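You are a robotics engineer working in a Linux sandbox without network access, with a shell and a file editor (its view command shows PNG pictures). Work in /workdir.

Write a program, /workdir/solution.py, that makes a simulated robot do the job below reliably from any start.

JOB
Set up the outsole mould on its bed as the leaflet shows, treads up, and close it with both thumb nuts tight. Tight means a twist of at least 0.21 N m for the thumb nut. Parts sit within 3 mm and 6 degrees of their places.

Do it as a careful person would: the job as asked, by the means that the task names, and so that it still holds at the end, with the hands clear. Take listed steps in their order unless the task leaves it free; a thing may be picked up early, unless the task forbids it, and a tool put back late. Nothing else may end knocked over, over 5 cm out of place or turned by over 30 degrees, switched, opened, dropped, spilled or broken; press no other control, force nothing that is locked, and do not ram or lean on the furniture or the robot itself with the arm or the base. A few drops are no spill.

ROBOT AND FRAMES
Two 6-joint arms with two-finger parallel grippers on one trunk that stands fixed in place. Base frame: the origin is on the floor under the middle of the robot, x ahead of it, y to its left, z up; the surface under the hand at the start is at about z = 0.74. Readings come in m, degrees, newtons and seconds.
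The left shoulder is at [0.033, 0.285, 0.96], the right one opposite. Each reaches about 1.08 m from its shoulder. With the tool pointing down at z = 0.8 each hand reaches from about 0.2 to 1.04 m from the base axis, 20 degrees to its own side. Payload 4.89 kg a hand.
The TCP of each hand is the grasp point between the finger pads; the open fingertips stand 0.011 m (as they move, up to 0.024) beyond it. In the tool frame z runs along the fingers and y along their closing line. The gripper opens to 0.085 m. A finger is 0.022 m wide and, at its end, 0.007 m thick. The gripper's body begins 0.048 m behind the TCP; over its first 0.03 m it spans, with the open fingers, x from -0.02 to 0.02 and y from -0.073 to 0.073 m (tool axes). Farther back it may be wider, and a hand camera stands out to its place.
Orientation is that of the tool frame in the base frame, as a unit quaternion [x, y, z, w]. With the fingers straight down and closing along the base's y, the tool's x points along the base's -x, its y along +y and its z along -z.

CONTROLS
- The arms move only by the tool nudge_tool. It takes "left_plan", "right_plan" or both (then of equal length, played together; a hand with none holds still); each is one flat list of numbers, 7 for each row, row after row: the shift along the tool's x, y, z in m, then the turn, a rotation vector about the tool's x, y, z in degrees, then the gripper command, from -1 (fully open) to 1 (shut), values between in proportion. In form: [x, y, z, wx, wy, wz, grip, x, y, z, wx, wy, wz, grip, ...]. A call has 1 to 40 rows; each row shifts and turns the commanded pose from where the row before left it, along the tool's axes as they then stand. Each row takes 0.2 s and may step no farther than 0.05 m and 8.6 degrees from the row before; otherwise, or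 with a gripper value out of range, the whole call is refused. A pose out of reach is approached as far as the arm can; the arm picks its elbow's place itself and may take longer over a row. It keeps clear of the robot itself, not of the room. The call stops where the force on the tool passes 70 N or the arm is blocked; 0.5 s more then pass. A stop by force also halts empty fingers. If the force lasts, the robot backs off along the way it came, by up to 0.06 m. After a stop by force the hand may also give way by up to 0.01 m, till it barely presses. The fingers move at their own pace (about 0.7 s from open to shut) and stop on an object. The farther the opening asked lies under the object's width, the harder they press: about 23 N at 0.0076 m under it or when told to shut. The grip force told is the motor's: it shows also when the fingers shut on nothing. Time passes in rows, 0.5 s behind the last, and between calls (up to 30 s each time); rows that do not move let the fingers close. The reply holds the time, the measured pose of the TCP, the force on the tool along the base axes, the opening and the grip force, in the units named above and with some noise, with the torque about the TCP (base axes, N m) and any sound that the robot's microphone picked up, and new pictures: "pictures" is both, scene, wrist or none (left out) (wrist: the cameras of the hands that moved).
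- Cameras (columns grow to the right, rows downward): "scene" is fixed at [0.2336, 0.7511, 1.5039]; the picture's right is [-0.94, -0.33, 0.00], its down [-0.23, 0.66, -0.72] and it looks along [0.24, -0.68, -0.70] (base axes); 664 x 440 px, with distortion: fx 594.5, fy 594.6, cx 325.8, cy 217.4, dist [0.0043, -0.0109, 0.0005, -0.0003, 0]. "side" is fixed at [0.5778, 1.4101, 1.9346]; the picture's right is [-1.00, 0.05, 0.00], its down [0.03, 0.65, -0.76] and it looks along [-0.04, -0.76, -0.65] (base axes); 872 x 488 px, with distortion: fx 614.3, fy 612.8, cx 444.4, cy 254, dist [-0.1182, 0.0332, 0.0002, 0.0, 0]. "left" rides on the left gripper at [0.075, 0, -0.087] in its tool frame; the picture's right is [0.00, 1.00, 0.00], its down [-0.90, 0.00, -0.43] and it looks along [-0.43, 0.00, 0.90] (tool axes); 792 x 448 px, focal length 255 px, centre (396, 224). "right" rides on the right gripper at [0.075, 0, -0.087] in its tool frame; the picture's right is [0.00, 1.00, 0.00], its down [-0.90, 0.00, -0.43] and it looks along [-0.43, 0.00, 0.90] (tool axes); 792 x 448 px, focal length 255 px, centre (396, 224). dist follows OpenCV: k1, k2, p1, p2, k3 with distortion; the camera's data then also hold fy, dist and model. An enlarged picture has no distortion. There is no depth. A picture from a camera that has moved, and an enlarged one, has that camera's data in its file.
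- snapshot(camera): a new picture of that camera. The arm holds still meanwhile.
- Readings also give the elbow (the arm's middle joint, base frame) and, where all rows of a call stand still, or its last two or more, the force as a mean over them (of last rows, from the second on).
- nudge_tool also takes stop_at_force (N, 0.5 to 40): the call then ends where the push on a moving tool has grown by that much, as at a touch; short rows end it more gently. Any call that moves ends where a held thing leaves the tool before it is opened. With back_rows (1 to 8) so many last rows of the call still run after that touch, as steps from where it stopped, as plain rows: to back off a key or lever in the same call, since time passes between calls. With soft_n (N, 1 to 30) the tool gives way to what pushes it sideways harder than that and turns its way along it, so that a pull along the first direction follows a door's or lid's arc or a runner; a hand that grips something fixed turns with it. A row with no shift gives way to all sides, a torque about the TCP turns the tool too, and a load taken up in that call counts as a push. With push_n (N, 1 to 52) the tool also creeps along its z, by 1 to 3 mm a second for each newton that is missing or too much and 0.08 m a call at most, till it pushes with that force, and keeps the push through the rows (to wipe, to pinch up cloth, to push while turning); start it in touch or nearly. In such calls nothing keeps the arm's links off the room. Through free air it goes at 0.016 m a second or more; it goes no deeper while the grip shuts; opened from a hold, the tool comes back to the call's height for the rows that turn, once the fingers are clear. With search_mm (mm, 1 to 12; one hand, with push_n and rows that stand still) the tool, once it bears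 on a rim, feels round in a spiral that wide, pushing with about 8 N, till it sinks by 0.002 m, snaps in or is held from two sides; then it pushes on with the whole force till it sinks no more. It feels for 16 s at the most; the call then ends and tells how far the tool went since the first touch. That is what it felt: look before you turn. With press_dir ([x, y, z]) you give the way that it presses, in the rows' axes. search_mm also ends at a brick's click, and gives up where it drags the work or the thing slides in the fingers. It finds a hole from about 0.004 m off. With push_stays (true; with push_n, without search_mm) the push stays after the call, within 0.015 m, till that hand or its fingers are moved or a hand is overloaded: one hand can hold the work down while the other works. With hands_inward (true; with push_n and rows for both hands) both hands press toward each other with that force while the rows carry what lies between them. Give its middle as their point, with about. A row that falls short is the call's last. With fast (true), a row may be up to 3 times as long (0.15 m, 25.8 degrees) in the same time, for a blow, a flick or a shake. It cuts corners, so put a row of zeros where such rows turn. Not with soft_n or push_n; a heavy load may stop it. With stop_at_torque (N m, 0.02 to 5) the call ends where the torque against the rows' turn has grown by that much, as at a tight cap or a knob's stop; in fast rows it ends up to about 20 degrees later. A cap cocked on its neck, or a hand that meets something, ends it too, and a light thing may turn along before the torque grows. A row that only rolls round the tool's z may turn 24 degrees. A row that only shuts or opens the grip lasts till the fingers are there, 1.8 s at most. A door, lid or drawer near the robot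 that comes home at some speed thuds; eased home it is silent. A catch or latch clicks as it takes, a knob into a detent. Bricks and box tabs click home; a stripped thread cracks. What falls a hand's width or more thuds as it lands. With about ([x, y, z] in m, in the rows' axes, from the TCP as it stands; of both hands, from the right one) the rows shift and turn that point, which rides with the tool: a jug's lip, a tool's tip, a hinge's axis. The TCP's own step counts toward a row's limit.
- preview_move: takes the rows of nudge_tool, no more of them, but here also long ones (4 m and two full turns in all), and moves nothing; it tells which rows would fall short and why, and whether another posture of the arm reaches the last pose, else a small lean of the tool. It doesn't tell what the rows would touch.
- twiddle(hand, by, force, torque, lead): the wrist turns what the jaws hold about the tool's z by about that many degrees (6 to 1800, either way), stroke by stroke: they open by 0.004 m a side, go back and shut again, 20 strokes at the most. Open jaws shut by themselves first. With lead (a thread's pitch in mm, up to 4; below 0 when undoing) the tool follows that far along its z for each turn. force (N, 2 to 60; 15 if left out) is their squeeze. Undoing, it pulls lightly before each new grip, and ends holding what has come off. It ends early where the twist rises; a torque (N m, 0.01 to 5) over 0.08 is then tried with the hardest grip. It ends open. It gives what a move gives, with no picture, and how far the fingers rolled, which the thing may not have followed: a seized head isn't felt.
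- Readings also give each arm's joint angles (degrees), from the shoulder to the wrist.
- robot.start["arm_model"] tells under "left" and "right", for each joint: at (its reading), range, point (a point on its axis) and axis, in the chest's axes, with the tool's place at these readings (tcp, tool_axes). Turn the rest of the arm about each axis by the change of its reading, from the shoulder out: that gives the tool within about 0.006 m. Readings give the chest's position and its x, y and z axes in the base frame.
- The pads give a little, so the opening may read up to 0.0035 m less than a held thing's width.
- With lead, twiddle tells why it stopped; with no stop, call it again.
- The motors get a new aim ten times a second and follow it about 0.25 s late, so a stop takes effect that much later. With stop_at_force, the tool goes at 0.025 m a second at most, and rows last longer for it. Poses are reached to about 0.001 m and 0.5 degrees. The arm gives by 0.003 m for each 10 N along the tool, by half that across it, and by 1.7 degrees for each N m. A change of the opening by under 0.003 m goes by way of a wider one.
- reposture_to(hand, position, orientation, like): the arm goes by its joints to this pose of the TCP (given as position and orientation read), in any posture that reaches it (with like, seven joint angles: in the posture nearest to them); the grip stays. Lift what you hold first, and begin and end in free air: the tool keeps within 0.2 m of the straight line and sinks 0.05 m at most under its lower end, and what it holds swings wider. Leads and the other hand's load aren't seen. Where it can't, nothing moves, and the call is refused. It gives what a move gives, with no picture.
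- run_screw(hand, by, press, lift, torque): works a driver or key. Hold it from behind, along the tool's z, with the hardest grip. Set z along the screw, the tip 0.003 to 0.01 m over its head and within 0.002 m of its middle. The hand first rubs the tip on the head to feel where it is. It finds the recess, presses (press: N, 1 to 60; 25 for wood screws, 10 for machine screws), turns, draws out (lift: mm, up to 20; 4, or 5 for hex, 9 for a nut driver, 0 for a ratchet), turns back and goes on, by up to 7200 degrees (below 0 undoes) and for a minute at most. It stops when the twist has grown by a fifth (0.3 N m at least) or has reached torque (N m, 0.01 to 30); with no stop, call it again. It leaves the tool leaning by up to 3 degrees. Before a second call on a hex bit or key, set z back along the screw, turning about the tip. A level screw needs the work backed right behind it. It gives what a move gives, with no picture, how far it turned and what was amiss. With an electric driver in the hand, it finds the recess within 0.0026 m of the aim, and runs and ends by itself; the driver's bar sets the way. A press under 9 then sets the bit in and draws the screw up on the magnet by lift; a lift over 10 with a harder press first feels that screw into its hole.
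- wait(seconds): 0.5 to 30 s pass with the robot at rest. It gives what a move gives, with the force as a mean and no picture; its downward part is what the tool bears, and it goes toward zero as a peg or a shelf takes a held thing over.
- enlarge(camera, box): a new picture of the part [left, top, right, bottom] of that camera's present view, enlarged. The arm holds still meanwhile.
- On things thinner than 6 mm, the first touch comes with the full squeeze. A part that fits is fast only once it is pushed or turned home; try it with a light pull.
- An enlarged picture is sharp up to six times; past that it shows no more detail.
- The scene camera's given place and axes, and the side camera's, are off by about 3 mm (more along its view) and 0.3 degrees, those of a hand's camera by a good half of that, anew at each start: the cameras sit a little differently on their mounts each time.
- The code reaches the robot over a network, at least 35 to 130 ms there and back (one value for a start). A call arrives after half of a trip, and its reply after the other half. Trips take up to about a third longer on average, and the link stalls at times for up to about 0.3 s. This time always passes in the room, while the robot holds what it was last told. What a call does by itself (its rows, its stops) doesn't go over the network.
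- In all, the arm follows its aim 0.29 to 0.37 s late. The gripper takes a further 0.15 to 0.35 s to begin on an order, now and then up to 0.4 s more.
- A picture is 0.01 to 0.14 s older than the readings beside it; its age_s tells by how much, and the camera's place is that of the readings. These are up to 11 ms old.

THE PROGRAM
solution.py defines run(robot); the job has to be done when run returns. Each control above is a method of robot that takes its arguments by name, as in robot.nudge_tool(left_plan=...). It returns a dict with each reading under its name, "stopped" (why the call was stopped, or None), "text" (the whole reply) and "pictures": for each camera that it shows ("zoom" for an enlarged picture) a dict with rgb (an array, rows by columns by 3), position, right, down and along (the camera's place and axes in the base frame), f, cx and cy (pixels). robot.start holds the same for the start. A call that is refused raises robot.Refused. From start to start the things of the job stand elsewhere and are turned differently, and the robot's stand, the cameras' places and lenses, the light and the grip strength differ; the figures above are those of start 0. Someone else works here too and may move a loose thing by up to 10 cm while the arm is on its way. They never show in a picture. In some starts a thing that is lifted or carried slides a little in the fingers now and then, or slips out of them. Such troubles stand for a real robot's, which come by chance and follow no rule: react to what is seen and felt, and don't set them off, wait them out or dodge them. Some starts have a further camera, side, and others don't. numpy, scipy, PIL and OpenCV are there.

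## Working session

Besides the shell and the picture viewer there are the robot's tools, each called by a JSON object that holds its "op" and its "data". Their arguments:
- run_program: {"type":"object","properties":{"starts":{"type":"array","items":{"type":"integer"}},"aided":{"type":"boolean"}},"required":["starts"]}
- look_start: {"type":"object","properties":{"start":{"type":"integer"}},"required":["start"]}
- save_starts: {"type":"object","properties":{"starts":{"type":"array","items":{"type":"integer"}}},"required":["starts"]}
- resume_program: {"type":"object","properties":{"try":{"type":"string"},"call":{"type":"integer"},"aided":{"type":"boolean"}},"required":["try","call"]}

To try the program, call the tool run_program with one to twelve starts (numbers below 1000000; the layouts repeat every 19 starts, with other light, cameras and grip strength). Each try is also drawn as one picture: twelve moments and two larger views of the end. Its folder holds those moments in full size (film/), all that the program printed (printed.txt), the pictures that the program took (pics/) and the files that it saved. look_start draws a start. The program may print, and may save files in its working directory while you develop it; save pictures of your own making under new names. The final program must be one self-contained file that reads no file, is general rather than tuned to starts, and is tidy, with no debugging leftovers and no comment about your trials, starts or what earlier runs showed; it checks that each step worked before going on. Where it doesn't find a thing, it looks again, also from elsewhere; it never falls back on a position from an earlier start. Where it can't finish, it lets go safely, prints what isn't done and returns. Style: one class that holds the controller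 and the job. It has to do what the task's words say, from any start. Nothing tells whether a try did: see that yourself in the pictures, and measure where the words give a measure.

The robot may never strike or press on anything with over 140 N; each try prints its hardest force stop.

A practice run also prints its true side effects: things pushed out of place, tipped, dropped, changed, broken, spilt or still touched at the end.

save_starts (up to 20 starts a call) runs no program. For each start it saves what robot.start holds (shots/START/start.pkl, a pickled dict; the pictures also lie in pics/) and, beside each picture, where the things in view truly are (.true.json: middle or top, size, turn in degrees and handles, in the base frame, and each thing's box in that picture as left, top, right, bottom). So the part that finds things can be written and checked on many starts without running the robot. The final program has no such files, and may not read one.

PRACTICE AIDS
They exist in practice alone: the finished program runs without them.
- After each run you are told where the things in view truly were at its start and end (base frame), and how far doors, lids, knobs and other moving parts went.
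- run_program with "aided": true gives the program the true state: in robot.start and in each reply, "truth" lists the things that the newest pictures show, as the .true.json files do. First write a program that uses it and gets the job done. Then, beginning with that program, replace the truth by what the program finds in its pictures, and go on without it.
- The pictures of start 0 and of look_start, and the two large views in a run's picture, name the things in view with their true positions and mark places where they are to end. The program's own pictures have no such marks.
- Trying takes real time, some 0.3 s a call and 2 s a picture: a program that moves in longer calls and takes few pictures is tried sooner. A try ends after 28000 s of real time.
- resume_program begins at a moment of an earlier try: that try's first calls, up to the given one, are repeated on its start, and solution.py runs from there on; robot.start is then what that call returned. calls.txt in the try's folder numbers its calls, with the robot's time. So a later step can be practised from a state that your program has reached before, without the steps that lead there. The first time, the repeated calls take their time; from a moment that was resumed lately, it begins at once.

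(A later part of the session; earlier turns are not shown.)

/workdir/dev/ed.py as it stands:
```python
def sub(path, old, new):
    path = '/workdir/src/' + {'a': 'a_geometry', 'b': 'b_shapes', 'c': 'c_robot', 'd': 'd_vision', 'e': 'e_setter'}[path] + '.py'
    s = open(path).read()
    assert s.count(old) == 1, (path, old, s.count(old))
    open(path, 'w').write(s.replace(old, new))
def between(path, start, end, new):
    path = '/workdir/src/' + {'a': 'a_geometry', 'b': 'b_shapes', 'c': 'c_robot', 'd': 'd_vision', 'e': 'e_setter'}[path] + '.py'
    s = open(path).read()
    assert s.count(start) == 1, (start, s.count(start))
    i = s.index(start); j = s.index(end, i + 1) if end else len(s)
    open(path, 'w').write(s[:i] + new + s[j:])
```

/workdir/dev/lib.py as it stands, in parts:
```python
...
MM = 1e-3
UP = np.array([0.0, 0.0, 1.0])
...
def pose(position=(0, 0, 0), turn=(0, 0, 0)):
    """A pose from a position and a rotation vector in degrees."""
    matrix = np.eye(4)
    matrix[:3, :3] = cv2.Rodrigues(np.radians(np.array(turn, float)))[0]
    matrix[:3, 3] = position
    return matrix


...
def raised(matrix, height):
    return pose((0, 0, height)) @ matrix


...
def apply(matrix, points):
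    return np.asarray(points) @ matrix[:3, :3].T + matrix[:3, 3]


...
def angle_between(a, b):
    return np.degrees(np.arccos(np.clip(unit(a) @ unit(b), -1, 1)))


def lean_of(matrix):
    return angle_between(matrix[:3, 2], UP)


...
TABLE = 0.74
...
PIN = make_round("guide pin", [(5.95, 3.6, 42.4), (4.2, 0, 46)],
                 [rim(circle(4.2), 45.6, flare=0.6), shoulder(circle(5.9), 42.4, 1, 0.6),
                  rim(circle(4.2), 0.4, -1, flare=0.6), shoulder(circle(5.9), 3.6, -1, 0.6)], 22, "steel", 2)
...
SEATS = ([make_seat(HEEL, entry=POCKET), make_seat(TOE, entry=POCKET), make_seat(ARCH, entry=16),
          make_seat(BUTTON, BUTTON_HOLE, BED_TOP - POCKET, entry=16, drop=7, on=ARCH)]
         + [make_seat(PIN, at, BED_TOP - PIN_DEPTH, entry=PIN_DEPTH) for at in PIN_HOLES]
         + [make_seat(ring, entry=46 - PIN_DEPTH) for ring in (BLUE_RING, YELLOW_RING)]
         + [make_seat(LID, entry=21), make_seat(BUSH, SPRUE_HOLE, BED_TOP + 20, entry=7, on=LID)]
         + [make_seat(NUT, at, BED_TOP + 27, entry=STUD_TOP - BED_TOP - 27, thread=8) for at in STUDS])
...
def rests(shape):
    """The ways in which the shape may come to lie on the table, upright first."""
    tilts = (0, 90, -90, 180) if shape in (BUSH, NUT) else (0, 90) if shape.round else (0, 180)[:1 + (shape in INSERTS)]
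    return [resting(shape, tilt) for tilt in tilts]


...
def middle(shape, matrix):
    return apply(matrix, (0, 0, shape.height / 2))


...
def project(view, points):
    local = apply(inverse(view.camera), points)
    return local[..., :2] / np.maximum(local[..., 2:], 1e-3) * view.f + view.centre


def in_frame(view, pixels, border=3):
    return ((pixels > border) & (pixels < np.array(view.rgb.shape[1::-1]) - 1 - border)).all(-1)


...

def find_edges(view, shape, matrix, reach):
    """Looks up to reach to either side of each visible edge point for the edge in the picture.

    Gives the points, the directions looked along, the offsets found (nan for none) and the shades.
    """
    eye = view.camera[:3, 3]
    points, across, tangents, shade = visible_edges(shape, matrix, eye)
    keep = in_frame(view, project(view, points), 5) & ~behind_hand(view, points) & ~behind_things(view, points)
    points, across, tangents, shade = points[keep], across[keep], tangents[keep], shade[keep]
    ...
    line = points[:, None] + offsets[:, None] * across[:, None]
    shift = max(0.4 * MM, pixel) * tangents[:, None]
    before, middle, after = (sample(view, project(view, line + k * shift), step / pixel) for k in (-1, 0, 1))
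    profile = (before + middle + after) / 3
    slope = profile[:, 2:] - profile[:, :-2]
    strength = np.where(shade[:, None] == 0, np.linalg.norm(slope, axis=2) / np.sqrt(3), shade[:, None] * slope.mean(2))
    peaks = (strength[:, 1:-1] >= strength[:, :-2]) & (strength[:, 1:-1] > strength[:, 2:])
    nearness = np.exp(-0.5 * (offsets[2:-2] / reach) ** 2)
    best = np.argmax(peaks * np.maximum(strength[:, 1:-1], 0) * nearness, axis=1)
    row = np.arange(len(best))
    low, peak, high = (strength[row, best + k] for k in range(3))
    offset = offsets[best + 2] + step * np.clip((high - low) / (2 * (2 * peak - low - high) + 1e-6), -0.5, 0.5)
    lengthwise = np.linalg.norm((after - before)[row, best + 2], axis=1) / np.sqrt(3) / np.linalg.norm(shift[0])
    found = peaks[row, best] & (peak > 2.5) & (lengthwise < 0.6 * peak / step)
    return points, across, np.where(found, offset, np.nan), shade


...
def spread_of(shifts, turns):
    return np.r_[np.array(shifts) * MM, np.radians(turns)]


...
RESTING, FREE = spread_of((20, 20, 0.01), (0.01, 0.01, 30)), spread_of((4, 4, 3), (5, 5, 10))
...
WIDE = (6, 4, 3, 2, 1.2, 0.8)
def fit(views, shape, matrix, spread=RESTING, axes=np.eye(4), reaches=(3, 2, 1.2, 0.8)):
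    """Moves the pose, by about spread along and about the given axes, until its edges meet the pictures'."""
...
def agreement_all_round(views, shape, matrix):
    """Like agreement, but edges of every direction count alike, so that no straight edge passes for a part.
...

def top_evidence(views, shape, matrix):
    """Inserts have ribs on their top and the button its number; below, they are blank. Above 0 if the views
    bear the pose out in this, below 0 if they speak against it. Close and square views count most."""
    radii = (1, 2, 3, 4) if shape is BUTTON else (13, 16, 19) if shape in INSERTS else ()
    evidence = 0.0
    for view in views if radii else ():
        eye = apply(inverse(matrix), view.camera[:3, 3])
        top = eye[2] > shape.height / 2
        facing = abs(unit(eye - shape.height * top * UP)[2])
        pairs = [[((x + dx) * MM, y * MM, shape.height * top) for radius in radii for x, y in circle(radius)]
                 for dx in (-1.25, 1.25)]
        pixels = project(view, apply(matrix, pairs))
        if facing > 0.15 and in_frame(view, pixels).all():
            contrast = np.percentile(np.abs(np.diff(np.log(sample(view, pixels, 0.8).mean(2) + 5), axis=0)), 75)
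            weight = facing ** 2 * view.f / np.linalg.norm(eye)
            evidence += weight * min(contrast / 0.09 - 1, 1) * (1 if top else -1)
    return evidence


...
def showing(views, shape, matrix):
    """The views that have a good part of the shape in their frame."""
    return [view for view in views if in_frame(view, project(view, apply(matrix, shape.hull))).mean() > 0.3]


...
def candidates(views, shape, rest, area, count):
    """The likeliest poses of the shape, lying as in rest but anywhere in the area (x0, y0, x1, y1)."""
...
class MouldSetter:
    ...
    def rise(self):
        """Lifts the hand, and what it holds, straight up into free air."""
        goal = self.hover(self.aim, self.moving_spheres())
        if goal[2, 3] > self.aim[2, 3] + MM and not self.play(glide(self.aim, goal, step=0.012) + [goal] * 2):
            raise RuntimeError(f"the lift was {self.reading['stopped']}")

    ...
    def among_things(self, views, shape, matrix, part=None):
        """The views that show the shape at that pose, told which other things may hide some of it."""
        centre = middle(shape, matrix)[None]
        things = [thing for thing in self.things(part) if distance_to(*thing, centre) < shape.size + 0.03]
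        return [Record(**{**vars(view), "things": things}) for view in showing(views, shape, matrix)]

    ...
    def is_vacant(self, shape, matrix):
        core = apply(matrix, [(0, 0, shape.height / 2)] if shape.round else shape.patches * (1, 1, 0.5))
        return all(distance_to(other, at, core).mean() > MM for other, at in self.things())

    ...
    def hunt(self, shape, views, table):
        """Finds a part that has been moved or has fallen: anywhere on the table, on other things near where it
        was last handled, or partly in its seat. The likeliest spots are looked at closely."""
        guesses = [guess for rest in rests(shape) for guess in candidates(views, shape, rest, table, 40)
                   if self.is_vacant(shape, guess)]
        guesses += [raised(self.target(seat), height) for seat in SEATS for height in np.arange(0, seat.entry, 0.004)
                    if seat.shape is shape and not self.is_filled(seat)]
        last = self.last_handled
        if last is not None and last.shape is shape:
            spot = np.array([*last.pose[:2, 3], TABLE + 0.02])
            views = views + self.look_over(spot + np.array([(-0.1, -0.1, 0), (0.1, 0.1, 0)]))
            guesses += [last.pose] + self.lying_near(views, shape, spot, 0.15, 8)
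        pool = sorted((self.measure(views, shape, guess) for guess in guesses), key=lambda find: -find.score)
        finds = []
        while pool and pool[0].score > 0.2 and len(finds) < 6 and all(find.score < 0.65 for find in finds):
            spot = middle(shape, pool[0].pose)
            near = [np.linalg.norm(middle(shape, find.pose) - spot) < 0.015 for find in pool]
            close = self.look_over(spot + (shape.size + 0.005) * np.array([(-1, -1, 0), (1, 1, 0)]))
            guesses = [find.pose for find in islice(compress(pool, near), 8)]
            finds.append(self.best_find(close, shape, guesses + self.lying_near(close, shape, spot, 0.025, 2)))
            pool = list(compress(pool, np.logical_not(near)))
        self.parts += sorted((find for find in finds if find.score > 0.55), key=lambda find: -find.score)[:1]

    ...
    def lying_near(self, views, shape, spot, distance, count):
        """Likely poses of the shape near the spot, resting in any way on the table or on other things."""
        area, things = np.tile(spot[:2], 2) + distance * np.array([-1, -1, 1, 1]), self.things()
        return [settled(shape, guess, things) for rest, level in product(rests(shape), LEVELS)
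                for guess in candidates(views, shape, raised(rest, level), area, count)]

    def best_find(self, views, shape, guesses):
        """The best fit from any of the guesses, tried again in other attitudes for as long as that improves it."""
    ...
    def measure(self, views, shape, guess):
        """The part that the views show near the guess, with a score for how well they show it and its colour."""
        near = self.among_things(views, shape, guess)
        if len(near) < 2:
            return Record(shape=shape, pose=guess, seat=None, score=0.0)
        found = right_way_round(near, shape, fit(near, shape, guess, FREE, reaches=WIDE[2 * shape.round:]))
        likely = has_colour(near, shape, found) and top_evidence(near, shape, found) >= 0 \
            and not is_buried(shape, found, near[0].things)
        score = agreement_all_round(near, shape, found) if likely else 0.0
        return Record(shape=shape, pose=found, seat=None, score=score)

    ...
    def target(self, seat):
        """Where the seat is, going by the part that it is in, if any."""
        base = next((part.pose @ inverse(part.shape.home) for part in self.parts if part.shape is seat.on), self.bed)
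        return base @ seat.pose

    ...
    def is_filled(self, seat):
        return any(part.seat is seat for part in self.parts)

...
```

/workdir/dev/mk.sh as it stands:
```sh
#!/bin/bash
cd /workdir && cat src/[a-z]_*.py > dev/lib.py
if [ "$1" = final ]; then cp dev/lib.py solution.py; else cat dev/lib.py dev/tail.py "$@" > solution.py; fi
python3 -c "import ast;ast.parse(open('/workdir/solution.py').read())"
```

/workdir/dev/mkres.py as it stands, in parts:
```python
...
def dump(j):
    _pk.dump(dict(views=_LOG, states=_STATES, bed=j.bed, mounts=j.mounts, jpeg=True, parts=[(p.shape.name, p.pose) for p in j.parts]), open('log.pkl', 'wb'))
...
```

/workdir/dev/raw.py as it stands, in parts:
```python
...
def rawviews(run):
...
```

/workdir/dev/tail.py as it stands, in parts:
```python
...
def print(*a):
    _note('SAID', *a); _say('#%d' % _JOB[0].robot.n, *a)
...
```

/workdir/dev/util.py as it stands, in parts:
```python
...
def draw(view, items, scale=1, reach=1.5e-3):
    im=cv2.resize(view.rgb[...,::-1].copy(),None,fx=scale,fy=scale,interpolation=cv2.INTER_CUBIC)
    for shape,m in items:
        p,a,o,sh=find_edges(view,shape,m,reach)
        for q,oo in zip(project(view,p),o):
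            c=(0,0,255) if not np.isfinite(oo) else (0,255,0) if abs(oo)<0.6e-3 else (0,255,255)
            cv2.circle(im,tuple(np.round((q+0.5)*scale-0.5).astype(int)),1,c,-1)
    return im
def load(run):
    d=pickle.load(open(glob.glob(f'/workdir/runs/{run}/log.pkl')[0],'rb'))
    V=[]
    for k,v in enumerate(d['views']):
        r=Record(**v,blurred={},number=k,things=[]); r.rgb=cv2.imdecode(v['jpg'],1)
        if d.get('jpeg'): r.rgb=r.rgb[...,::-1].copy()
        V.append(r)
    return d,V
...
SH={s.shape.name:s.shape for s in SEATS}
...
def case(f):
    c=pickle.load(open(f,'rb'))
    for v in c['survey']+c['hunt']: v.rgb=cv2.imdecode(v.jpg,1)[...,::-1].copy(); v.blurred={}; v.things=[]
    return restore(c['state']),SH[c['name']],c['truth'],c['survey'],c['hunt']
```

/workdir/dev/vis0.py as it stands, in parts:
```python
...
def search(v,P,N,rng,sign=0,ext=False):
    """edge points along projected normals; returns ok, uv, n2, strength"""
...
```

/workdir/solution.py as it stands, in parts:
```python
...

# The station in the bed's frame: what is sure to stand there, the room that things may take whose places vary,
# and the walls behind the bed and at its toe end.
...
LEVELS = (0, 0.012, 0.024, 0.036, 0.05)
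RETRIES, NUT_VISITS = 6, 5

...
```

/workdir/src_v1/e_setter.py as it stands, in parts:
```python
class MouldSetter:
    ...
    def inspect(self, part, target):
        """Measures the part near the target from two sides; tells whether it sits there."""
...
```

```bash
cd /workdir/dev; ls /tmp/cases | wc -l; head -c 1500 t34.py; echo ------; grep -l "/tmp/cases" *.py; head -c 1800 $(grep -l "pickle.dump.*cases\|cases/%s" *.py | head -1)
```

```text
38
from util import *
import sys
for f in sys.argv[1:]:
    j,sh,tr,sv,hv=case('/tmp/cases/%s.pkl'%f)
    c=np.array(tr[0]['centre']); t0=time.time()
    table=np.tile(j.bed[:2,3],2)+(-0.37,-0.58,0.37,0.53)
    views=sv+hv[:3]
    gs=[g for rest in rests(sh) for g in candidates(sv,sh,rest,table,40) if j.is_vacant(sh,g)]
    spot=np.array([*j.last_handled.pose[:2,3],TABLE+0.02])
    gs+=j.lying_near(views,sh,spot,0.15,8)
    pool=sorted((j.measure(views,sh,g) for g in gs),key=lambda f:-f.score)
    print(f,sh.name,c,tr[0]['tilt'],tr[0]['yaw'],len(gs),'%.0fs'%(time.time()-t0))
    for p in [p for p in pool if np.linalg.norm(middle(sh,p.pose)-c)<0.004][:1]+[p for p in pool if np.linalg.norm(middle(sh,p.pose)-c)>0.01][:3]: print('   %.2f'%p.score,np.round(middle(sh,p.pose)*1e3),'%.0f'%lean_of(p.pose),'%.0f'%yaw(p.pose),'ev %.0f'%top_evidence(showing(views,sh,p.pose),sh,p.pose))
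    close=[v for v in hv if v.f>700 and in_frame(v,project(v,c[None]),20).all()][:3]
    if len(close)>1:
        t0=time.time()
        b=j.best_find(close,sh,[p.pose for p in pool if np.linalg.norm(middle(sh,p.pose)-c)<0.015][:8]+j.lying_near(close,sh,c,0.025,2))
        print('  close',len(close),'%.2f'%b.score,np.round(middle(sh,b.pose)*1e3),'%.0f'%lean_of(b.pose),'%.0fs'%(time.time()-t0))
------
mkcases.py
t18.py
t19.py
t20.py
t21.py
t29.py
t31.py
t33.py
t34.py
from util import *
import sys,os
os.makedirs('/tmp/cases',exist_ok=True)
for run in sys.argv[1:]:
    d,V=load(run); S=d['states']
    for v in V: del v.rgb
    for i,s in enumerate(S):
        if s['step']=='survey' and i>0:
            end=S[i+1]['call'] if i+1<len(S) else 1e9
            vs=[v for v in V if s['call']<v.call<=end]
            name=s['last'][0]; sh=SH[name]
            T={}
            for v in vs:
                for t in things(v): T[(t['name'],tuple(np.round(np.array(t['centre'])*300)))]=t
            known=[(n,p,k) for n,p,k in s['parts'] if k is not None or any(np.linalg.norm(np.array(t['centre'])-middle(SH[n],p))<(0.004 if SH[n].round else 0.008) and t['name']==TN.get(n,n) and t['tilt']<3 for t in T.values())]
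            # the last handled part is the one sought
            known=[(n,p,k) for n,p,k in known if not (n==name and k is None and apart(p,s['last'][1])<1e-6)]
            tr=[t for t in T.values() if t['name']==TN.get(name,name) and all(np.linalg.norm(np.array(t['centre'])-middle(SH[n],p))>0.008 for n,p,k in known if TN.get(n,n)==t['name'])]
            hv=[v for v in vs if 'hunt' in v.by[:4]]; sv=[v for v in vs if 'hunt' not in v.by[:4]]
            if not hv: continue
            for v in vs: v.parts=None
            pickle.dump(dict(state={**s,'parts':known},name=name,truth=tr,survey=sv,hunt=hv),open('/tmp/cases/%s_%04d.pkl'%(run,s['call']),'wb'))
            print(run,s['call'],name,len(sv),len(hv),[(t['centre'],t['tilt']) for t in tr])
```

```bash
cd /workdir/dev; export PYTHONPATH=.:$PYTHONPATH; ls -d ../runs/01[4-9]_* ../runs/02[01]_* | wc -l; for r in $(cd ../runs; ls -d 01[5-9]_* 02[01]_*); do [ -f ../runs/$r/log.pkl ] && grep -q "SAID Looking" ../runs/$r/log.txt && echo $r; done > /tmp/rl.txt; wc -l < /tmp/rl.txt; (head -22 /tmp/rl.txt | xargs -n1 timeout 100 python3 mkcases.py > /tmp/mk1.txt 2>&1 &  tail -n +23 /tmp/rl.txt | xargs -n1 timeout 100 python3 mkcases.py > /tmp/mk2.txt 2>&1; wait); cat /tmp/mk[12].txt | awk '{print $3,$4}' | sort | uniq -c | sort -rn | head -14; ls /tmp/cases | wc -l
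```

```text
63
43
     35 arch insert
     24 guide pin
     23 heel insert
     16 size button
     12 thumb nut
     10 toe insert
      6 sprue bush
      6 lid 19
      4 yellow side
      3 blue side
      2 lid 21
145
```

```bash
cd /workdir/dev; export PYTHONPATH=.:$PYTHONPATH; cat > mk1012.py <<'E'
from raw import *
bed,mounts,get,names=rawviews('023_start1012')
def pack(ns):
    vs=[get(n) for n in ns]
    for v in vs: v.jpg=cv2.imencode('.jpg',v.rgb[...,::-1],[1,97])[1]; del v.rgb
    return vs
P=lambda x,y,yw=0: pose((x,y,TABLE),(0,0,yw))
parts=[(s.shape.name,bed@s.pose,k) for k,s in enumerate(SEATS[:8]) if k<4 or not (apply(bed,s.pose[:3,3])[0]<0.6 and apply(bed,s.pose[:3,3])[1]<-0.1)]
parts+=[('sprue bush',P(0.726,-0.343),None),('thumb nut',P(0.512,-0.181),None),('thumb nut',P(0.547,-0.331),None),('lid',P(0.834,0.262,46),None),('blue side ring',P(0.385,0.293,-66),None),('yellow side ring',P(0.607,0.233,92),None)]
for tag,a,b,h in (('a',468,507,[508,510,512]),('b',628,668,[669,671,673,681,683,685]),('c',786,826,[827,829,831,851,853,855])):
    sv=[n for n in names if a<n<b]; print(tag,len(sv))
    state=dict(bed=bed,mounts=mounts,hand='right',parts=parts,last=('guide pin',P(0.74,-0.08)))
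    pickle.dump(dict(state=state,name='guide pin',truth=[dict(centre=[0.755,-0.074,0.746],tilt=90,yaw=30)],survey=pack(sv),hunt=pack(h)),open('/tmp/cases/023_1012%s.pkl'%tag,'wb'))
E
python3 mk1012.py
cat > t55.py <<'E'
"""hunt stages on recorded cases: rank of the true spot, before and after refining"""
from util import *
import sys
for f in sys.argv[1:]:
    j,sh,tr,sv,hv=case(f)
    if len(tr)!=1: continue
    c=np.array(tr[0]['centre']); t0=time.time()
    table=np.tile(j.bed[:2,3],2)+(-0.37,-0.58,0.37,0.53); views=sv+hv[:3]
    gs=[g for rest in rests(sh) for g in candidates(sv,sh,rest,table,40) if j.is_vacant(sh,g)]
    gs+=[raised(j.target(s),h) for s in SEATS for h in np.arange(0,s.entry,0.004) if s.shape is sh and not j.is_filled(s)]
    spot=np.array([*j.last_handled.pose[:2,3],TABLE+0.02]); gs+=[j.last_handled.pose]+j.lying_near(views,sh,spot,0.15,8)
    pool=sorted((j.measure(views,sh,g) for g in gs),key=lambda f:-f.score); leads=[]; t1=time.time()
    while pool and pool[0].score>0.2 and len(leads)<14:
        s=middle(sh,pool[0].pose); near=[np.linalg.norm(middle(sh,p.pose)-s)<0.015 for p in pool]
        leads.append(pool[0]); pool=list(compress(pool,np.logical_not(near)))
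    true=[np.linalg.norm(middle(sh,l.pose)-c)<0.015 for l in leads]
    txt='first %s false %s'%([(k,round(l.score,2)) for k,l in enumerate(leads) if true[k]],[round(l.score,2) for l,t in zip(leads,true) if not t][:1])
    if not (true and true[0] and leads[0].score>0.6):
        ref=[j.best_find(views,sh,[l.pose]) for l in leads]
        txt+=' | refined true %s false %s %.0fs'%([(round(r.score,2),round(1e3*np.linalg.norm(middle(sh,r.pose)-c))) for r,t in zip(ref,true) if t],sorted(round(r.score,2) for r,t in zip(ref,true) if not t)[::-1][:2],time.time()-t1)
    print(f[11:-4].replace('_start',''),sh.name[-4:],tr[0]['tilt'],int(c[2]*1e3),txt,'%.0fs'%(t1-t0),flush=True)
E
python3 - <<'E' > /tmp/pins.txt
import glob,pickle
from util import *
for f in sorted(glob.glob('/tmp/cases/*.pkl'),reverse=True):
    c=pickle.load(open(f,'rb'))
    if c['name']=='guide pin' and len(c['truth'])==1: print(f)
E
wc -l < /tmp/pins.txt; export OMP_NUM_THREADS=1; (awk 'NR%2' /tmp/pins.txt | xargs timeout 540 python3 t55.py > /tmp/p1.txt 2>&1 & awk 'NR%2==0' /tmp/pins.txt | xargs timeout 540 python3 t55.py > /tmp/p2.txt 2>&1; wait); cat /tmp/p[12].txt | cut -c1-170
```

```text
a 16
b 18
c 18
24
023_1012c  pin 90 746 first [(8, 0.37)] false [0.46] | refined true [(0.67, 0)] false [0.56, 0.46] 31s 14s
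023_1012a  pin 90 746 first [] false [0.43] | refined true [] false [0.68, 0.47] 19s 14s
020157_0316  pin 90 746 first [(1, 0.44)] false [0.49] | refined true [(0.61, 1)] false [0.57, 0.54] 29s 14s
020154_0349  pin 90 746 first [(0, 0.51)] false [0.51] | refined true [(0.54, 3)] false [0.63, 0.55] 19s 15s
019151_0307  pin 0 788 first [(0, 0.82)] false [0.62] 18s
019146_0490  pin 90 6 first [] false [0.48] | refined true [] false [0.55, 0.48] 27s 16s
019146_0335  pin 90 6 first [] false [0.45] | refined true [] false [0.68, 0.47] 34s 18s
019146_0168  pin 0 763 first [(0, 0.64)] false [0.52] 19s
018145_0426  pin 90 746 first [(0, 0.45)] false [0.44] | refined true [(0.58, 1)] false [0.55, 0.45] 27s 18s
017138_0250  pin 0 763 first [(0, 0.76)] false [0.39] 16s
016113_0327  pin 90 771 first [(0, 0.7)] false [0.44] 19s
016103_0200  pin 0 763 first [(0, 0.72)] false [0.51] 18s
023_1012b  pin 90 746 first [(0, 0.64)] false [0.54] 16s
020157_0381  pin 90 746 first [(3, 0.4)] false [0.58] | refined true [(0.64, 1)] false [0.66, 0.52] 26s 14s
020157_0212  pin 90 746 first [(0, 0.62)] false [0.46] 15s
019152_0307  pin 0 763 first [(0, 0.82)] false [0.49] 13s
019148_0285  pin 90 746 first [(4, 0.45)] false [0.58] | refined true [(0.7, 1)] false [0.81, 0.7] 25s 14s
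019146_0413  pin 90 6 first [] false [0.51] | refined true [] false [0.66, 0.49] 23s 14s
019146_0255  pin 90 746 first [(1, 0.44)] false [0.56] | refined true [(0.64, 1)] false [0.59, 0.45] 26s 15s
018145_0505  pin 90 746 first [(0, 0.42)] false [0.41] | refined true [(0.55, 1)] false [0.56, 0.48] 27s 20s
018145_0339  pin 90 746 first [(0, 0.54)] false [0.46] | refined true [(0.7, 0)] false [0.65, 0.54] 23s 16s
017133_0180  pin 0 763 first [(0, 0.72)] false [0.55] 16s
016103_0287  pin 0 763 first [(0, 0.77)] false [0.54] 15s
014107_0257  pin 90 746 first [(1, 0.48)] false [0.53] | refined true [(0.56, 3)] false [0.65, 0.51] 19s 15s
```

```bash
cd /workdir/dev; export PYTHONPATH=.:$PYTHONPATH OMP_NUM_THREADS=1; cat > t56.py <<'E'
from util import *
import sys
rows=[]
for f in sys.argv[2:]:
    j,sh,tr,sv,hv=case('/tmp/cases/%s.pkl'%f)
    c=np.array(tr[0]['centre'])
    table=np.tile(j.bed[:2,3],2)+(-0.37,-0.58,0.37,0.53); views=sv+hv[:3]
    gs=[g for rest in rests(sh) for g in candidates(sv,sh,rest,table,40) if j.is_vacant(sh,g)]
    gs+=[raised(j.target(s),h) for s in SEATS for h in np.arange(0,s.entry,0.004) if s.shape is sh and not j.is_filled(s)]
    spot=np.array([*j.last_handled.pose[:2,3],TABLE+0.02]); gs+=[j.last_handled.pose]+j.lying_near(views,sh,spot,0.15,8)
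    pool=sorted((j.measure(views,sh,g) for g in gs),key=lambda f:-f.score); leads=[]
    while pool and pool[0].score>0.2 and len(leads)<9:
        s=middle(sh,pool[0].pose); near=[np.linalg.norm(middle(sh,p.pose)-s)<0.015 for p in pool]
        leads.append(pool[0]); pool=list(compress(pool,np.logical_not(near)))
    ims=[]
    for l in leads:
        m=middle(sh,l.pose); v=max(showing(views,sh,l.pose),key=lambda v:-angle_between(v.camera[:3,3]-m,UP))
        px=project(v,m[None])[0]*2; s=2*v.f/np.linalg.norm(m-v.camera[:3,3])*0.04
        im=cv2.warpAffine(draw(v,[(sh,l.pose)],2),np.array([[80/s,0,80-px[0]*80/s],[0,80/s,80-px[1]*80/s]]),(160,160))
        cv2.putText(im,'%.2f n%d l%d z%d'%(l.score,len(showing(views,sh,l.pose)),lean_of(l.pose),(m[2]-TABLE)*1e3),(2,12),0,0.42,(255,0,255),1); ims.append(im)
    rows.append(np.hstack(ims+[ims[0]*0]*(9-len(ims))))
cv2.imwrite(sys.argv[1],np.vstack(rows))
E
python3 t56.py /tmp/b1.png 023_1012a 020_start157_0381 018_start145_0505 & python3 t56.py /tmp/b2.png 019_start148_0285 020_start154_0349 014_start107_0257; wait; python3 -c "
import cv2,numpy as np; cv2.imwrite('/tmp/a.png',np.vstack([cv2.imread('/tmp/b%d.png'%k) for k in (1,2)]))"
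```

```text
(no output)
```

View /tmp/a.png

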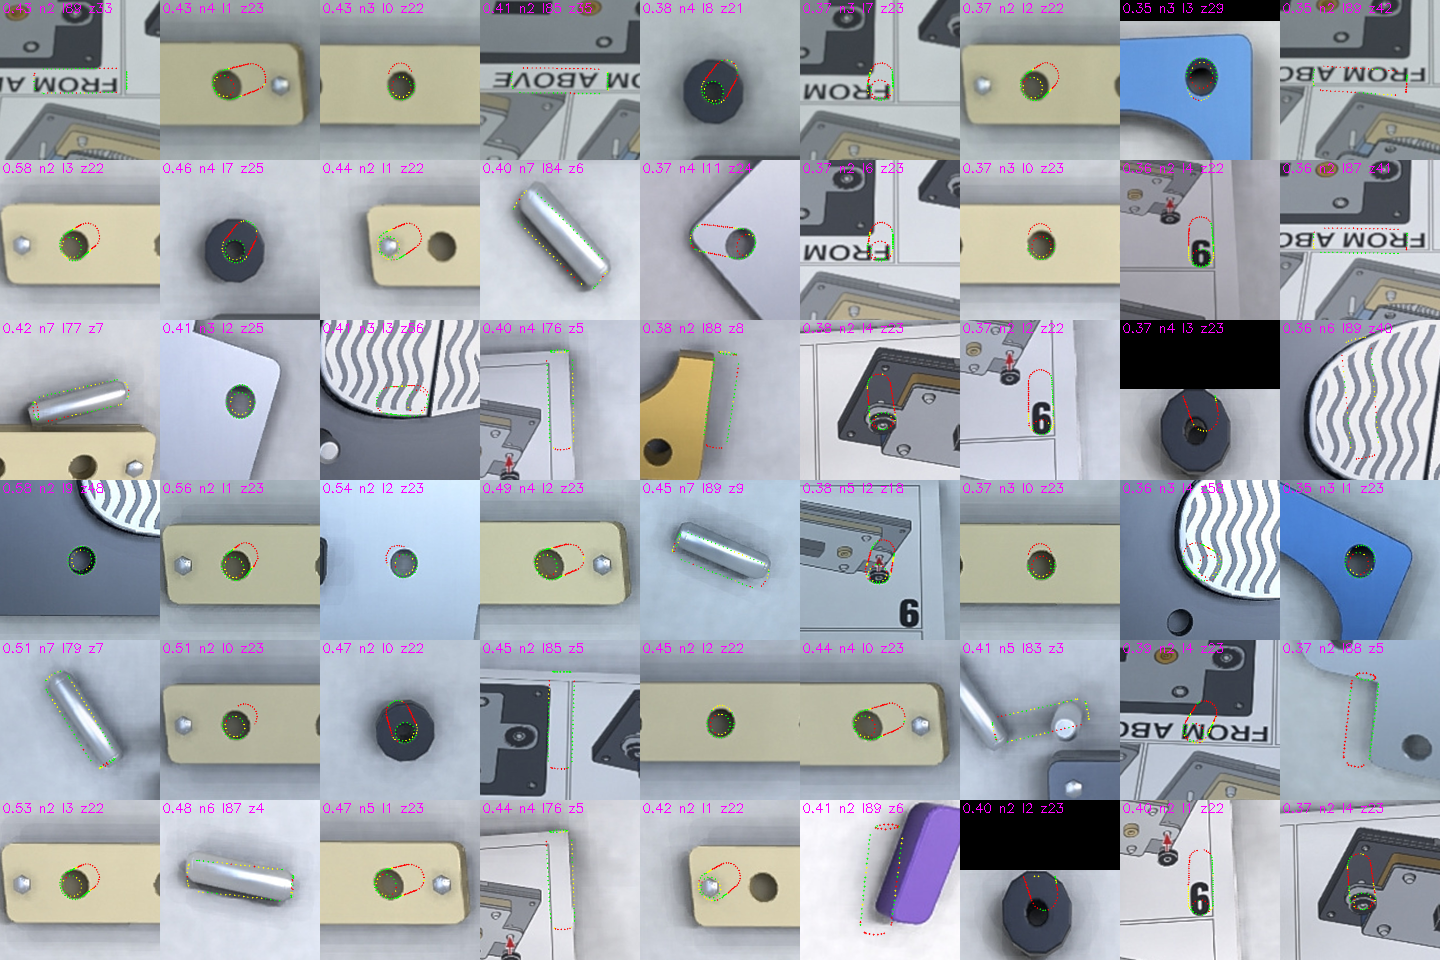

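```bash
cd /workdir/dev; export PYTHONPATH=.:$PYTHONPATH OMP_NUM_THREADS=1; cat > t57.py <<'E'
from util import *
import lib,sys,inspect
src=inspect.getsource(lib.find_edges); base=lib.find_edges
def variant(expr):
    ns=dict(vars(lib)); exec(src.replace('np.maximum(strength[:, 1:-1], 0) * nearness',expr+' * nearness'),ns); return ns['find_edges']
EDG={'base':base,'cap8':variant('np.clip(strength[:, 1:-1], 0, 8)'),'cap4':variant('np.clip(strength[:, 1:-1], 0, 4)')}
LEVEL=spread_of((4,4,0.01),(0.01,0.01,10))
for f in sys.argv[1:]:
    j,sh,tr,sv,hv=case('/tmp/cases/%s.pkl'%f); c=np.array(tr[0]['centre'])
    views=[v for v in sv+hv[:3] if in_frame(v,project(v,c[None])).all()]
    gs=[g for g in candidates([v for v in views if any(v is s for s in sv)],sh,rests(sh)[1],np.tile(c[:2],2)+(-0.03,-0.03,0.03,0.03),3) if np.linalg.norm(middle(sh,g)-c)<0.012][:2]
    near=j.among_things(views,sh,gs[0]); out=[]
    for name,shifts,spread,reaches in (('base',(0,),FREE,WIDE[2:]),('base',(0,4,-4),FREE,WIDE[2:]),('base',(0,4,-4),FREE,WIDE[3:]),('base',(0,4,-4),LEVEL,WIDE[3:]),('cap8',(0,),FREE,WIDE[2:]),('cap8',(0,4,-4),FREE,WIDE[2:]),('cap4',(0,4,-4),FREE,WIDE[2:]),('cap8',(0,4,-4),LEVEL,WIDE[2:]),('cap8',(0,),LEVEL,WIDE[1:])):
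        lib.find_edges=EDG[name]
        fs=[fit(near,sh,pose(d*MM*np.cross(UP,g[:3,2]))@g,spread,reaches=reaches) for g in gs for d in shifts]
        s,m=max(((agreement_all_round(near,sh,m),m) for m in fs),key=lambda x:x[0])
        out.append('%.2f/%d'%(s,round(1e3*np.linalg.norm(middle(sh,m)-c))))
    lib.find_edges=base
    print(f.replace('_start',''),len(near),[int(1e3*np.linalg.norm(middle(sh,g)-c)) for g in gs],*out,flush=True)
E
L="023_1012a 023_1012b 023_1012c 020_start157_0316 020_start154_0349 018_start145_0426 020_start157_0381"; M="020_start157_0212 019_start148_0285 019_start146_0255 018_start145_0505 018_start145_0339 014_start107_0257"; python3 t57.py $L > /tmp/p1.txt 2>&1 & python3 t57.py $M > /tmp/p2.txt 2>&1; wait; cat /tmp/p[12].txt | cut -c1-150
```

```text
023_1012a 7 [3, 10] 0.29/3 0.67/0 0.37/1 0.44/1 0.33/3 0.66/0 0.47/1 0.68/0 0.28/3
023_1012b 7 [3, 10] 0.36/4 0.65/0 0.65/0 0.61/0 0.38/4 0.66/0 0.66/0 0.64/0 0.32/3
023_1012c 7 [3, 10] 0.29/3 0.61/0 0.30/2 0.31/2 0.36/4 0.61/0 0.54/1 0.61/0 0.32/3
020157_0316 7 [3, 0] 0.44/2 0.61/1 0.60/1 0.56/1 0.40/3 0.62/1 0.63/1 0.55/1 0.36/3
020154_0349 5 [3, 4] 0.46/3 0.70/0 0.73/0 0.69/0 0.44/3 0.70/0 0.59/0 0.70/0 0.41/2
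018145_0426 7 [5, 5] 0.37/5 0.58/1 0.36/5 0.36/5 0.40/5 0.57/1 0.41/2 0.59/1 0.29/4
020157_0381 7 [2] 0.36/3 0.63/1 0.63/1 0.59/1 0.40/2 0.63/1 0.64/1 0.61/1 0.27/3
020157_0212 7 [3] 0.51/2 0.53/1 0.48/1 0.55/1 0.50/3 0.52/0 0.57/1 0.60/1 0.59/1
019148_0285 7 [3, 5] 0.45/5 0.66/1 0.66/1 0.64/1 0.47/5 0.67/1 0.68/1 0.66/1 0.42/4
019146_0255 3 [1, 6] 0.48/4 0.48/4 0.58/1 0.59/1 0.58/1 0.58/1 0.64/1 0.59/1 0.59/1
018145_0505 7 [5, 3] 0.40/4 0.51/1 0.41/3 0.43/3 0.46/2 0.49/1 0.57/2 0.50/1 0.45/2
018145_0339 7 [3, 10] 0.36/4 0.67/0 0.68/0 0.68/0 0.41/4 0.70/0 0.61/0 0.69/0 0.27/3
014107_0257 5 [3, 4] 0.45/3 0.72/1 0.72/1 0.62/1 0.46/4 0.73/1 0.73/1 0.63/1 0.52/4
```

```bash
cd /workdir/dev; export PYTHONPATH=.:$PYTHONPATH OMP_NUM_THREADS=1; python3 - <<'E'
from ed import *
sub('d','def top_evidence(views','''def free_fit(views, shape, guess):
    """A fit in which the shape may lean and rise. The highlight along a lying pin draws a fit aside, so that one
    is also started from either side."""
    shifts = (0, 0.004, -0.004) if shape is PIN and 45 < lean_of(guess) < 135 else [0]
    starts = [pose(shift * np.cross(UP, guess[:3, 2])) @ guess for shift in shifts]
    fits = [fit(views, shape, start, FREE, reaches=WIDE[2 * shape.round:]) for start in starts]
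    return max(fits, key=lambda at: agreement_all_round(views, shape, at))


def top_evidence(views''')
sub('e','fit(near, shape, guess, FREE, reaches=WIDE[2 * shape.round:]))','free_fit(near, shape, guess))')
sub('e','''        core = apply(matrix, [(0, 0, shape.height / 2)] if shape.round else shape.patches * (1, 1, 0.5))
''','''        """Whether nothing else is known to take that spot of the table."""
        core = apply(matrix, [(0, 0, shape.height / 2)] if shape.round else shape.patches)
        core[:, 2] = TABLE + 0.005
''')
sub('e','''        finds = []
        while pool and pool[0].score > 0.2 and len(finds) < 6 and''','''        finds, most = [], 4 + 4 * self.setbacks[self.progress]
        while pool and pool[0].score > 0.2 and len(finds) < most and''')
sub('e','The likeliest spots are looked at closely."""','The likeliest spots are looked at closely, more after each setback."""')
E
./mk.sh; awk 'length>120' lib.py
cat > t55.py <<'E'
"""hunt stages on recorded cases"""
from util import *
import sys
for f in sys.argv[1:]:
    j,sh,tr,sv,hv=case(f)
    if len(tr)!=1 or tr[0]['centre'][2]<0.7: continue
    c=np.array(tr[0]['centre']); t0=time.time()
    table=np.tile(j.bed[:2,3],2)+(-0.37,-0.58,0.37,0.53); views=sv+hv[:3]
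    gs=[g for rest in rests(sh) for g in candidates(sv,sh,rest,table,40) if j.is_vacant(sh,g)]
    gs+=[raised(j.target(s),h) for s in SEATS for h in np.arange(0,s.entry,0.004) if s.shape is sh and not j.is_filled(s)]
    spot=np.array([*j.last_handled.pose[:2,3],TABLE+0.02]); gs+=[j.last_handled.pose]+j.lying_near(views,sh,spot,0.15,8)
    pool=sorted((j.measure(views,sh,g) for g in gs),key=lambda f:-f.score); leads=[]; t1=time.time(); mine=[]
    while pool and pool[0].score>0.2 and len(leads)<20:
        s=middle(sh,pool[0].pose); near=[np.linalg.norm(middle(sh,p.pose)-s)<0.015 for p in pool]
        if not mine and np.linalg.norm(s-c)<0.015: mine=[p.pose for p in islice(compress(pool,near),8)]
        leads.append(pool[0]); pool=list(compress(pool,np.logical_not(near)))
    true=[np.linalg.norm(middle(sh,l.pose)-c)<0.015 for l in leads]
    txt='first %s false %s'%([(k,round(l.score,2)) for k,l in enumerate(leads) if true[k]][:1],[round(l.score,2) for l,t in zip(leads,true) if not t][:1])
    groups=[hv[k:k+3] for k in range(3,len(hv)-2,3)]
    on=[g for g in groups if all(np.linalg.norm(project(v,c[None])[0]-(396,224))<90 for v in g)][:1]
    if on and mine:
        b=j.best_find(on[0],sh,mine+j.lying_near(on[0],sh,middle(sh,mine[0]),0.025,2)); txt+=' close %.2f/%d'%(b.score,round(1e3*np.linalg.norm(middle(sh,b.pose)-c)))
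    print(f[11:-4].replace('_start',''),sh.name[-4:],tr[0]['tilt'],int(c[2]*1e3),txt,'%.0fs %.0fs'%(t1-t0,time.time()-t1),flush=True)
E
(awk 'NR%2' /tmp/pins.txt | xargs timeout 560 python3 t55.py > /tmp/p1.txt 2>&1 & awk 'NR%2==0' /tmp/pins.txt | xargs timeout 560 python3 t55.py > /tmp/p2.txt 2>&1; wait); cat /tmp/p[12].txt | cut -c1-120
```

```text
023_1012c  pin 90 746 first [(0, 0.62)] false [0.48] close 0.73/0 21s 9s
023_1012a  pin 90 746 first [(0, 0.67)] false [0.46] 19s 0s
020157_0316  pin 90 746 first [(0, 0.61)] false [0.49] close 0.80/0 21s 6s
020154_0349  pin 90 746 first [(0, 0.66)] false [0.45] close 0.79/0 24s 7s
019151_0307  pin 0 788 first [(0, 0.82)] false [0.45] close 0.78/1 24s 5s
019146_0168  pin 0 763 first [(0, 0.64)] false [0.42] close 0.76/0 22s 5s
018145_0426  pin 90 746 first [(0, 0.58)] false [0.44] close 0.79/1 24s 6s
017138_0250  pin 0 763 first [(0, 0.76)] false [0.37] close 0.83/0 20s 4s
016113_0327  pin 90 771 first [(0, 0.7)] false [0.44] close 0.61/0 27s 11s
016103_0200  pin 0 763 first [(0, 0.72)] false [0.53] close 0.75/1 21s 4s
023_1012b  pin 90 746 first [(0, 0.65)] false [0.42] close 0.72/0 25s 9s
020157_0381  pin 90 746 first [(0, 0.63)] false [0.41] close 0.75/1 19s 6s
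020157_0212  pin 90 746 first [(0, 0.62)] false [0.41] close 0.80/0 20s 13s
019152_0307  pin 0 763 first [(0, 0.82)] false [0.53] close 0.76/0 17s 5s
019148_0285  pin 90 746 first [(0, 0.66)] false [0.58] close 0.74/0 19s 6s
019146_0255  pin 90 746 first [(0, 0.64)] false [0.42] close 0.69/0 17s 5s
018145_0505  pin 90 746 first [(0, 0.5)] false [0.43] close 0.78/1 24s 5s
018145_0339  pin 90 746 first [(0, 0.69)] false [0.46] close 0.76/1 21s 9s
017133_0180  pin 0 763 first [(0, 0.72)] false [0.55] close 0.75/1 16s 5s
016103_0287  pin 0 763 first [(0, 0.77)] false [0.5] close 0.76/0 19s 4s
014107_0257  pin 90 746 first [(0, 0.69)] false [0.44] close 0.69/0 17s 6s
```

```bash
cd /workdir/dev; export PYTHONPATH=.:$PYTHONPATH OMP_NUM_THREADS=1; python3 - <<'E' > /tmp/oth.txt
import glob,pickle
from util import *
L=[]
for f in sorted(glob.glob('/tmp/cases/*.pkl'),reverse=True):
    c=pickle.load(open(f,'rb'))
    if c['name']!='guide pin' and len(c['truth'])==1: L.append((not SH[c['name']].round,c['name'],tuple(c['truth'][0]['centre']),f))
seen=set()
for _,n,c,f in sorted(L):
    if (n,c) not in seen: print(f)
    seen.add((n,c))
E
wc -l < /tmp/oth.txt; (awk 'NR%2' /tmp/oth.txt | xargs python3 t55.py > /tmp/p1.txt 2>&1 & awk 'NR%2==0' /tmp/oth.txt | xargs python3 t55.py > /tmp/p2.txt 2>&1; wait); cat /tmp/p[12].txt | wc -l
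```

```text
101
Still running in the background as job /tmp/bash_jobs.1000/2910eccb00d9 (pid 5559).
```

```bash
cat /tmp/p[12].txt | wc -l; cat > /workdir/dev/sum55.py <<'E'
import re,sys,collections
n=collections.Counter()
for l in sys.stdin:
    m=re.search(r'first \[\((\d+), ([\d.]+)\)\] false \[([\d.]*)\](?: close ([\d.]+)/(\d+))?',l)
    good=m and int(m[1])==0 and float(m[2])>0.5 and (m[4] is None or float(m[4])>0.62 and int(m[5])<=4)
    n[l.split()[1],bool(good)]+=1
    if not good: print(l.strip()[:110])
print(dict(n))
E
cat /tmp/p[12].txt | python3 /workdir/dev/sum55.py
```

```text
63
016112_0317 tton 64 780 first [(0, 0.43)] false [] close 0.73/0 10s 3s
017133_0378 bush 90 751 first [(0, 0.38)] false [] close 0.91/1 22s 5s
019149_0315 bush 90 751 first [(0, 0.41)] false [0.26] close 0.79/0 22s 5s
016103_0514  nut 90 754 first [(0, 0.38)] false [0.36] close 0.86/0 27s 5s
016113_0621  nut 90 779 first [(5, 0.23)] false [0.31] 31s 0s
{('tton', True): 16, ('bush', True): 4, ('nut', True): 7, ('sert', True): 28, ('ring', True): 3, ('tton', False): 1, ('bush', False): 2, ('nut', False): 2}
```

```bash
cd /workdir/dev; export PYTHONPATH=.:$PYTHONPATH; sleep 420; cat /tmp/p[12].txt | wc -l; cat /tmp/p[12].txt | python3 sum55.py
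```

```text
88
016112_0317 tton 64 780 first [(0, 0.43)] false [] close 0.73/0 10s 3s
017133_0378 bush 90 751 first [(0, 0.38)] false [] close 0.91/1 22s 5s
019149_0315 bush 90 751 first [(0, 0.41)] false [0.26] close 0.79/0 22s 5s
016103_0514  nut 90 754 first [(0, 0.38)] false [0.36] close 0.86/0 27s 5s
016113_0621  nut 90 779 first [(5, 0.23)] false [0.31] 31s 0s
{('tton', True): 16, ('bush', True): 4, ('nut', True): 7, ('sert', True): 45, ('ring', True): 3, ('lid', True): 8, ('tton', False): 1, ('bush', False): 2, ('nut', False): 2}
```

```bash
kill -- -$(cat /tmp/bash_jobs.1000/2910eccb00d9/pid) 2>/dev/null; cd /workdir/dev; export PYTHONPATH=.:$PYTHONPATH; python3 - <<'E'
from ed import *
sub('b','# The station in the bed','# The station in the bed')
sub('c','RETRIES, NUT_VISITS = 6, 5','RETRIES, NUT_VISITS = 8, 5')
sub('e','4 + 4 * self.setbacks','4 + 3 * self.setbacks')
E
./mk.sh final; cd ..; cp -r src src_v8; awk 'length>120' solution.py | wc -l; diff <(cat src_v7/[a-z]_*.py) solution.py | grep -c '^[<>]'; grep -n "open(\|truth\|pickle\|imwrite" solution.py; md5sum solution.py; pgrep -f t55.py | wc -l
```

```text
0
23
9333302b201b994abe0de873ffa77dea  solution.py
0
```

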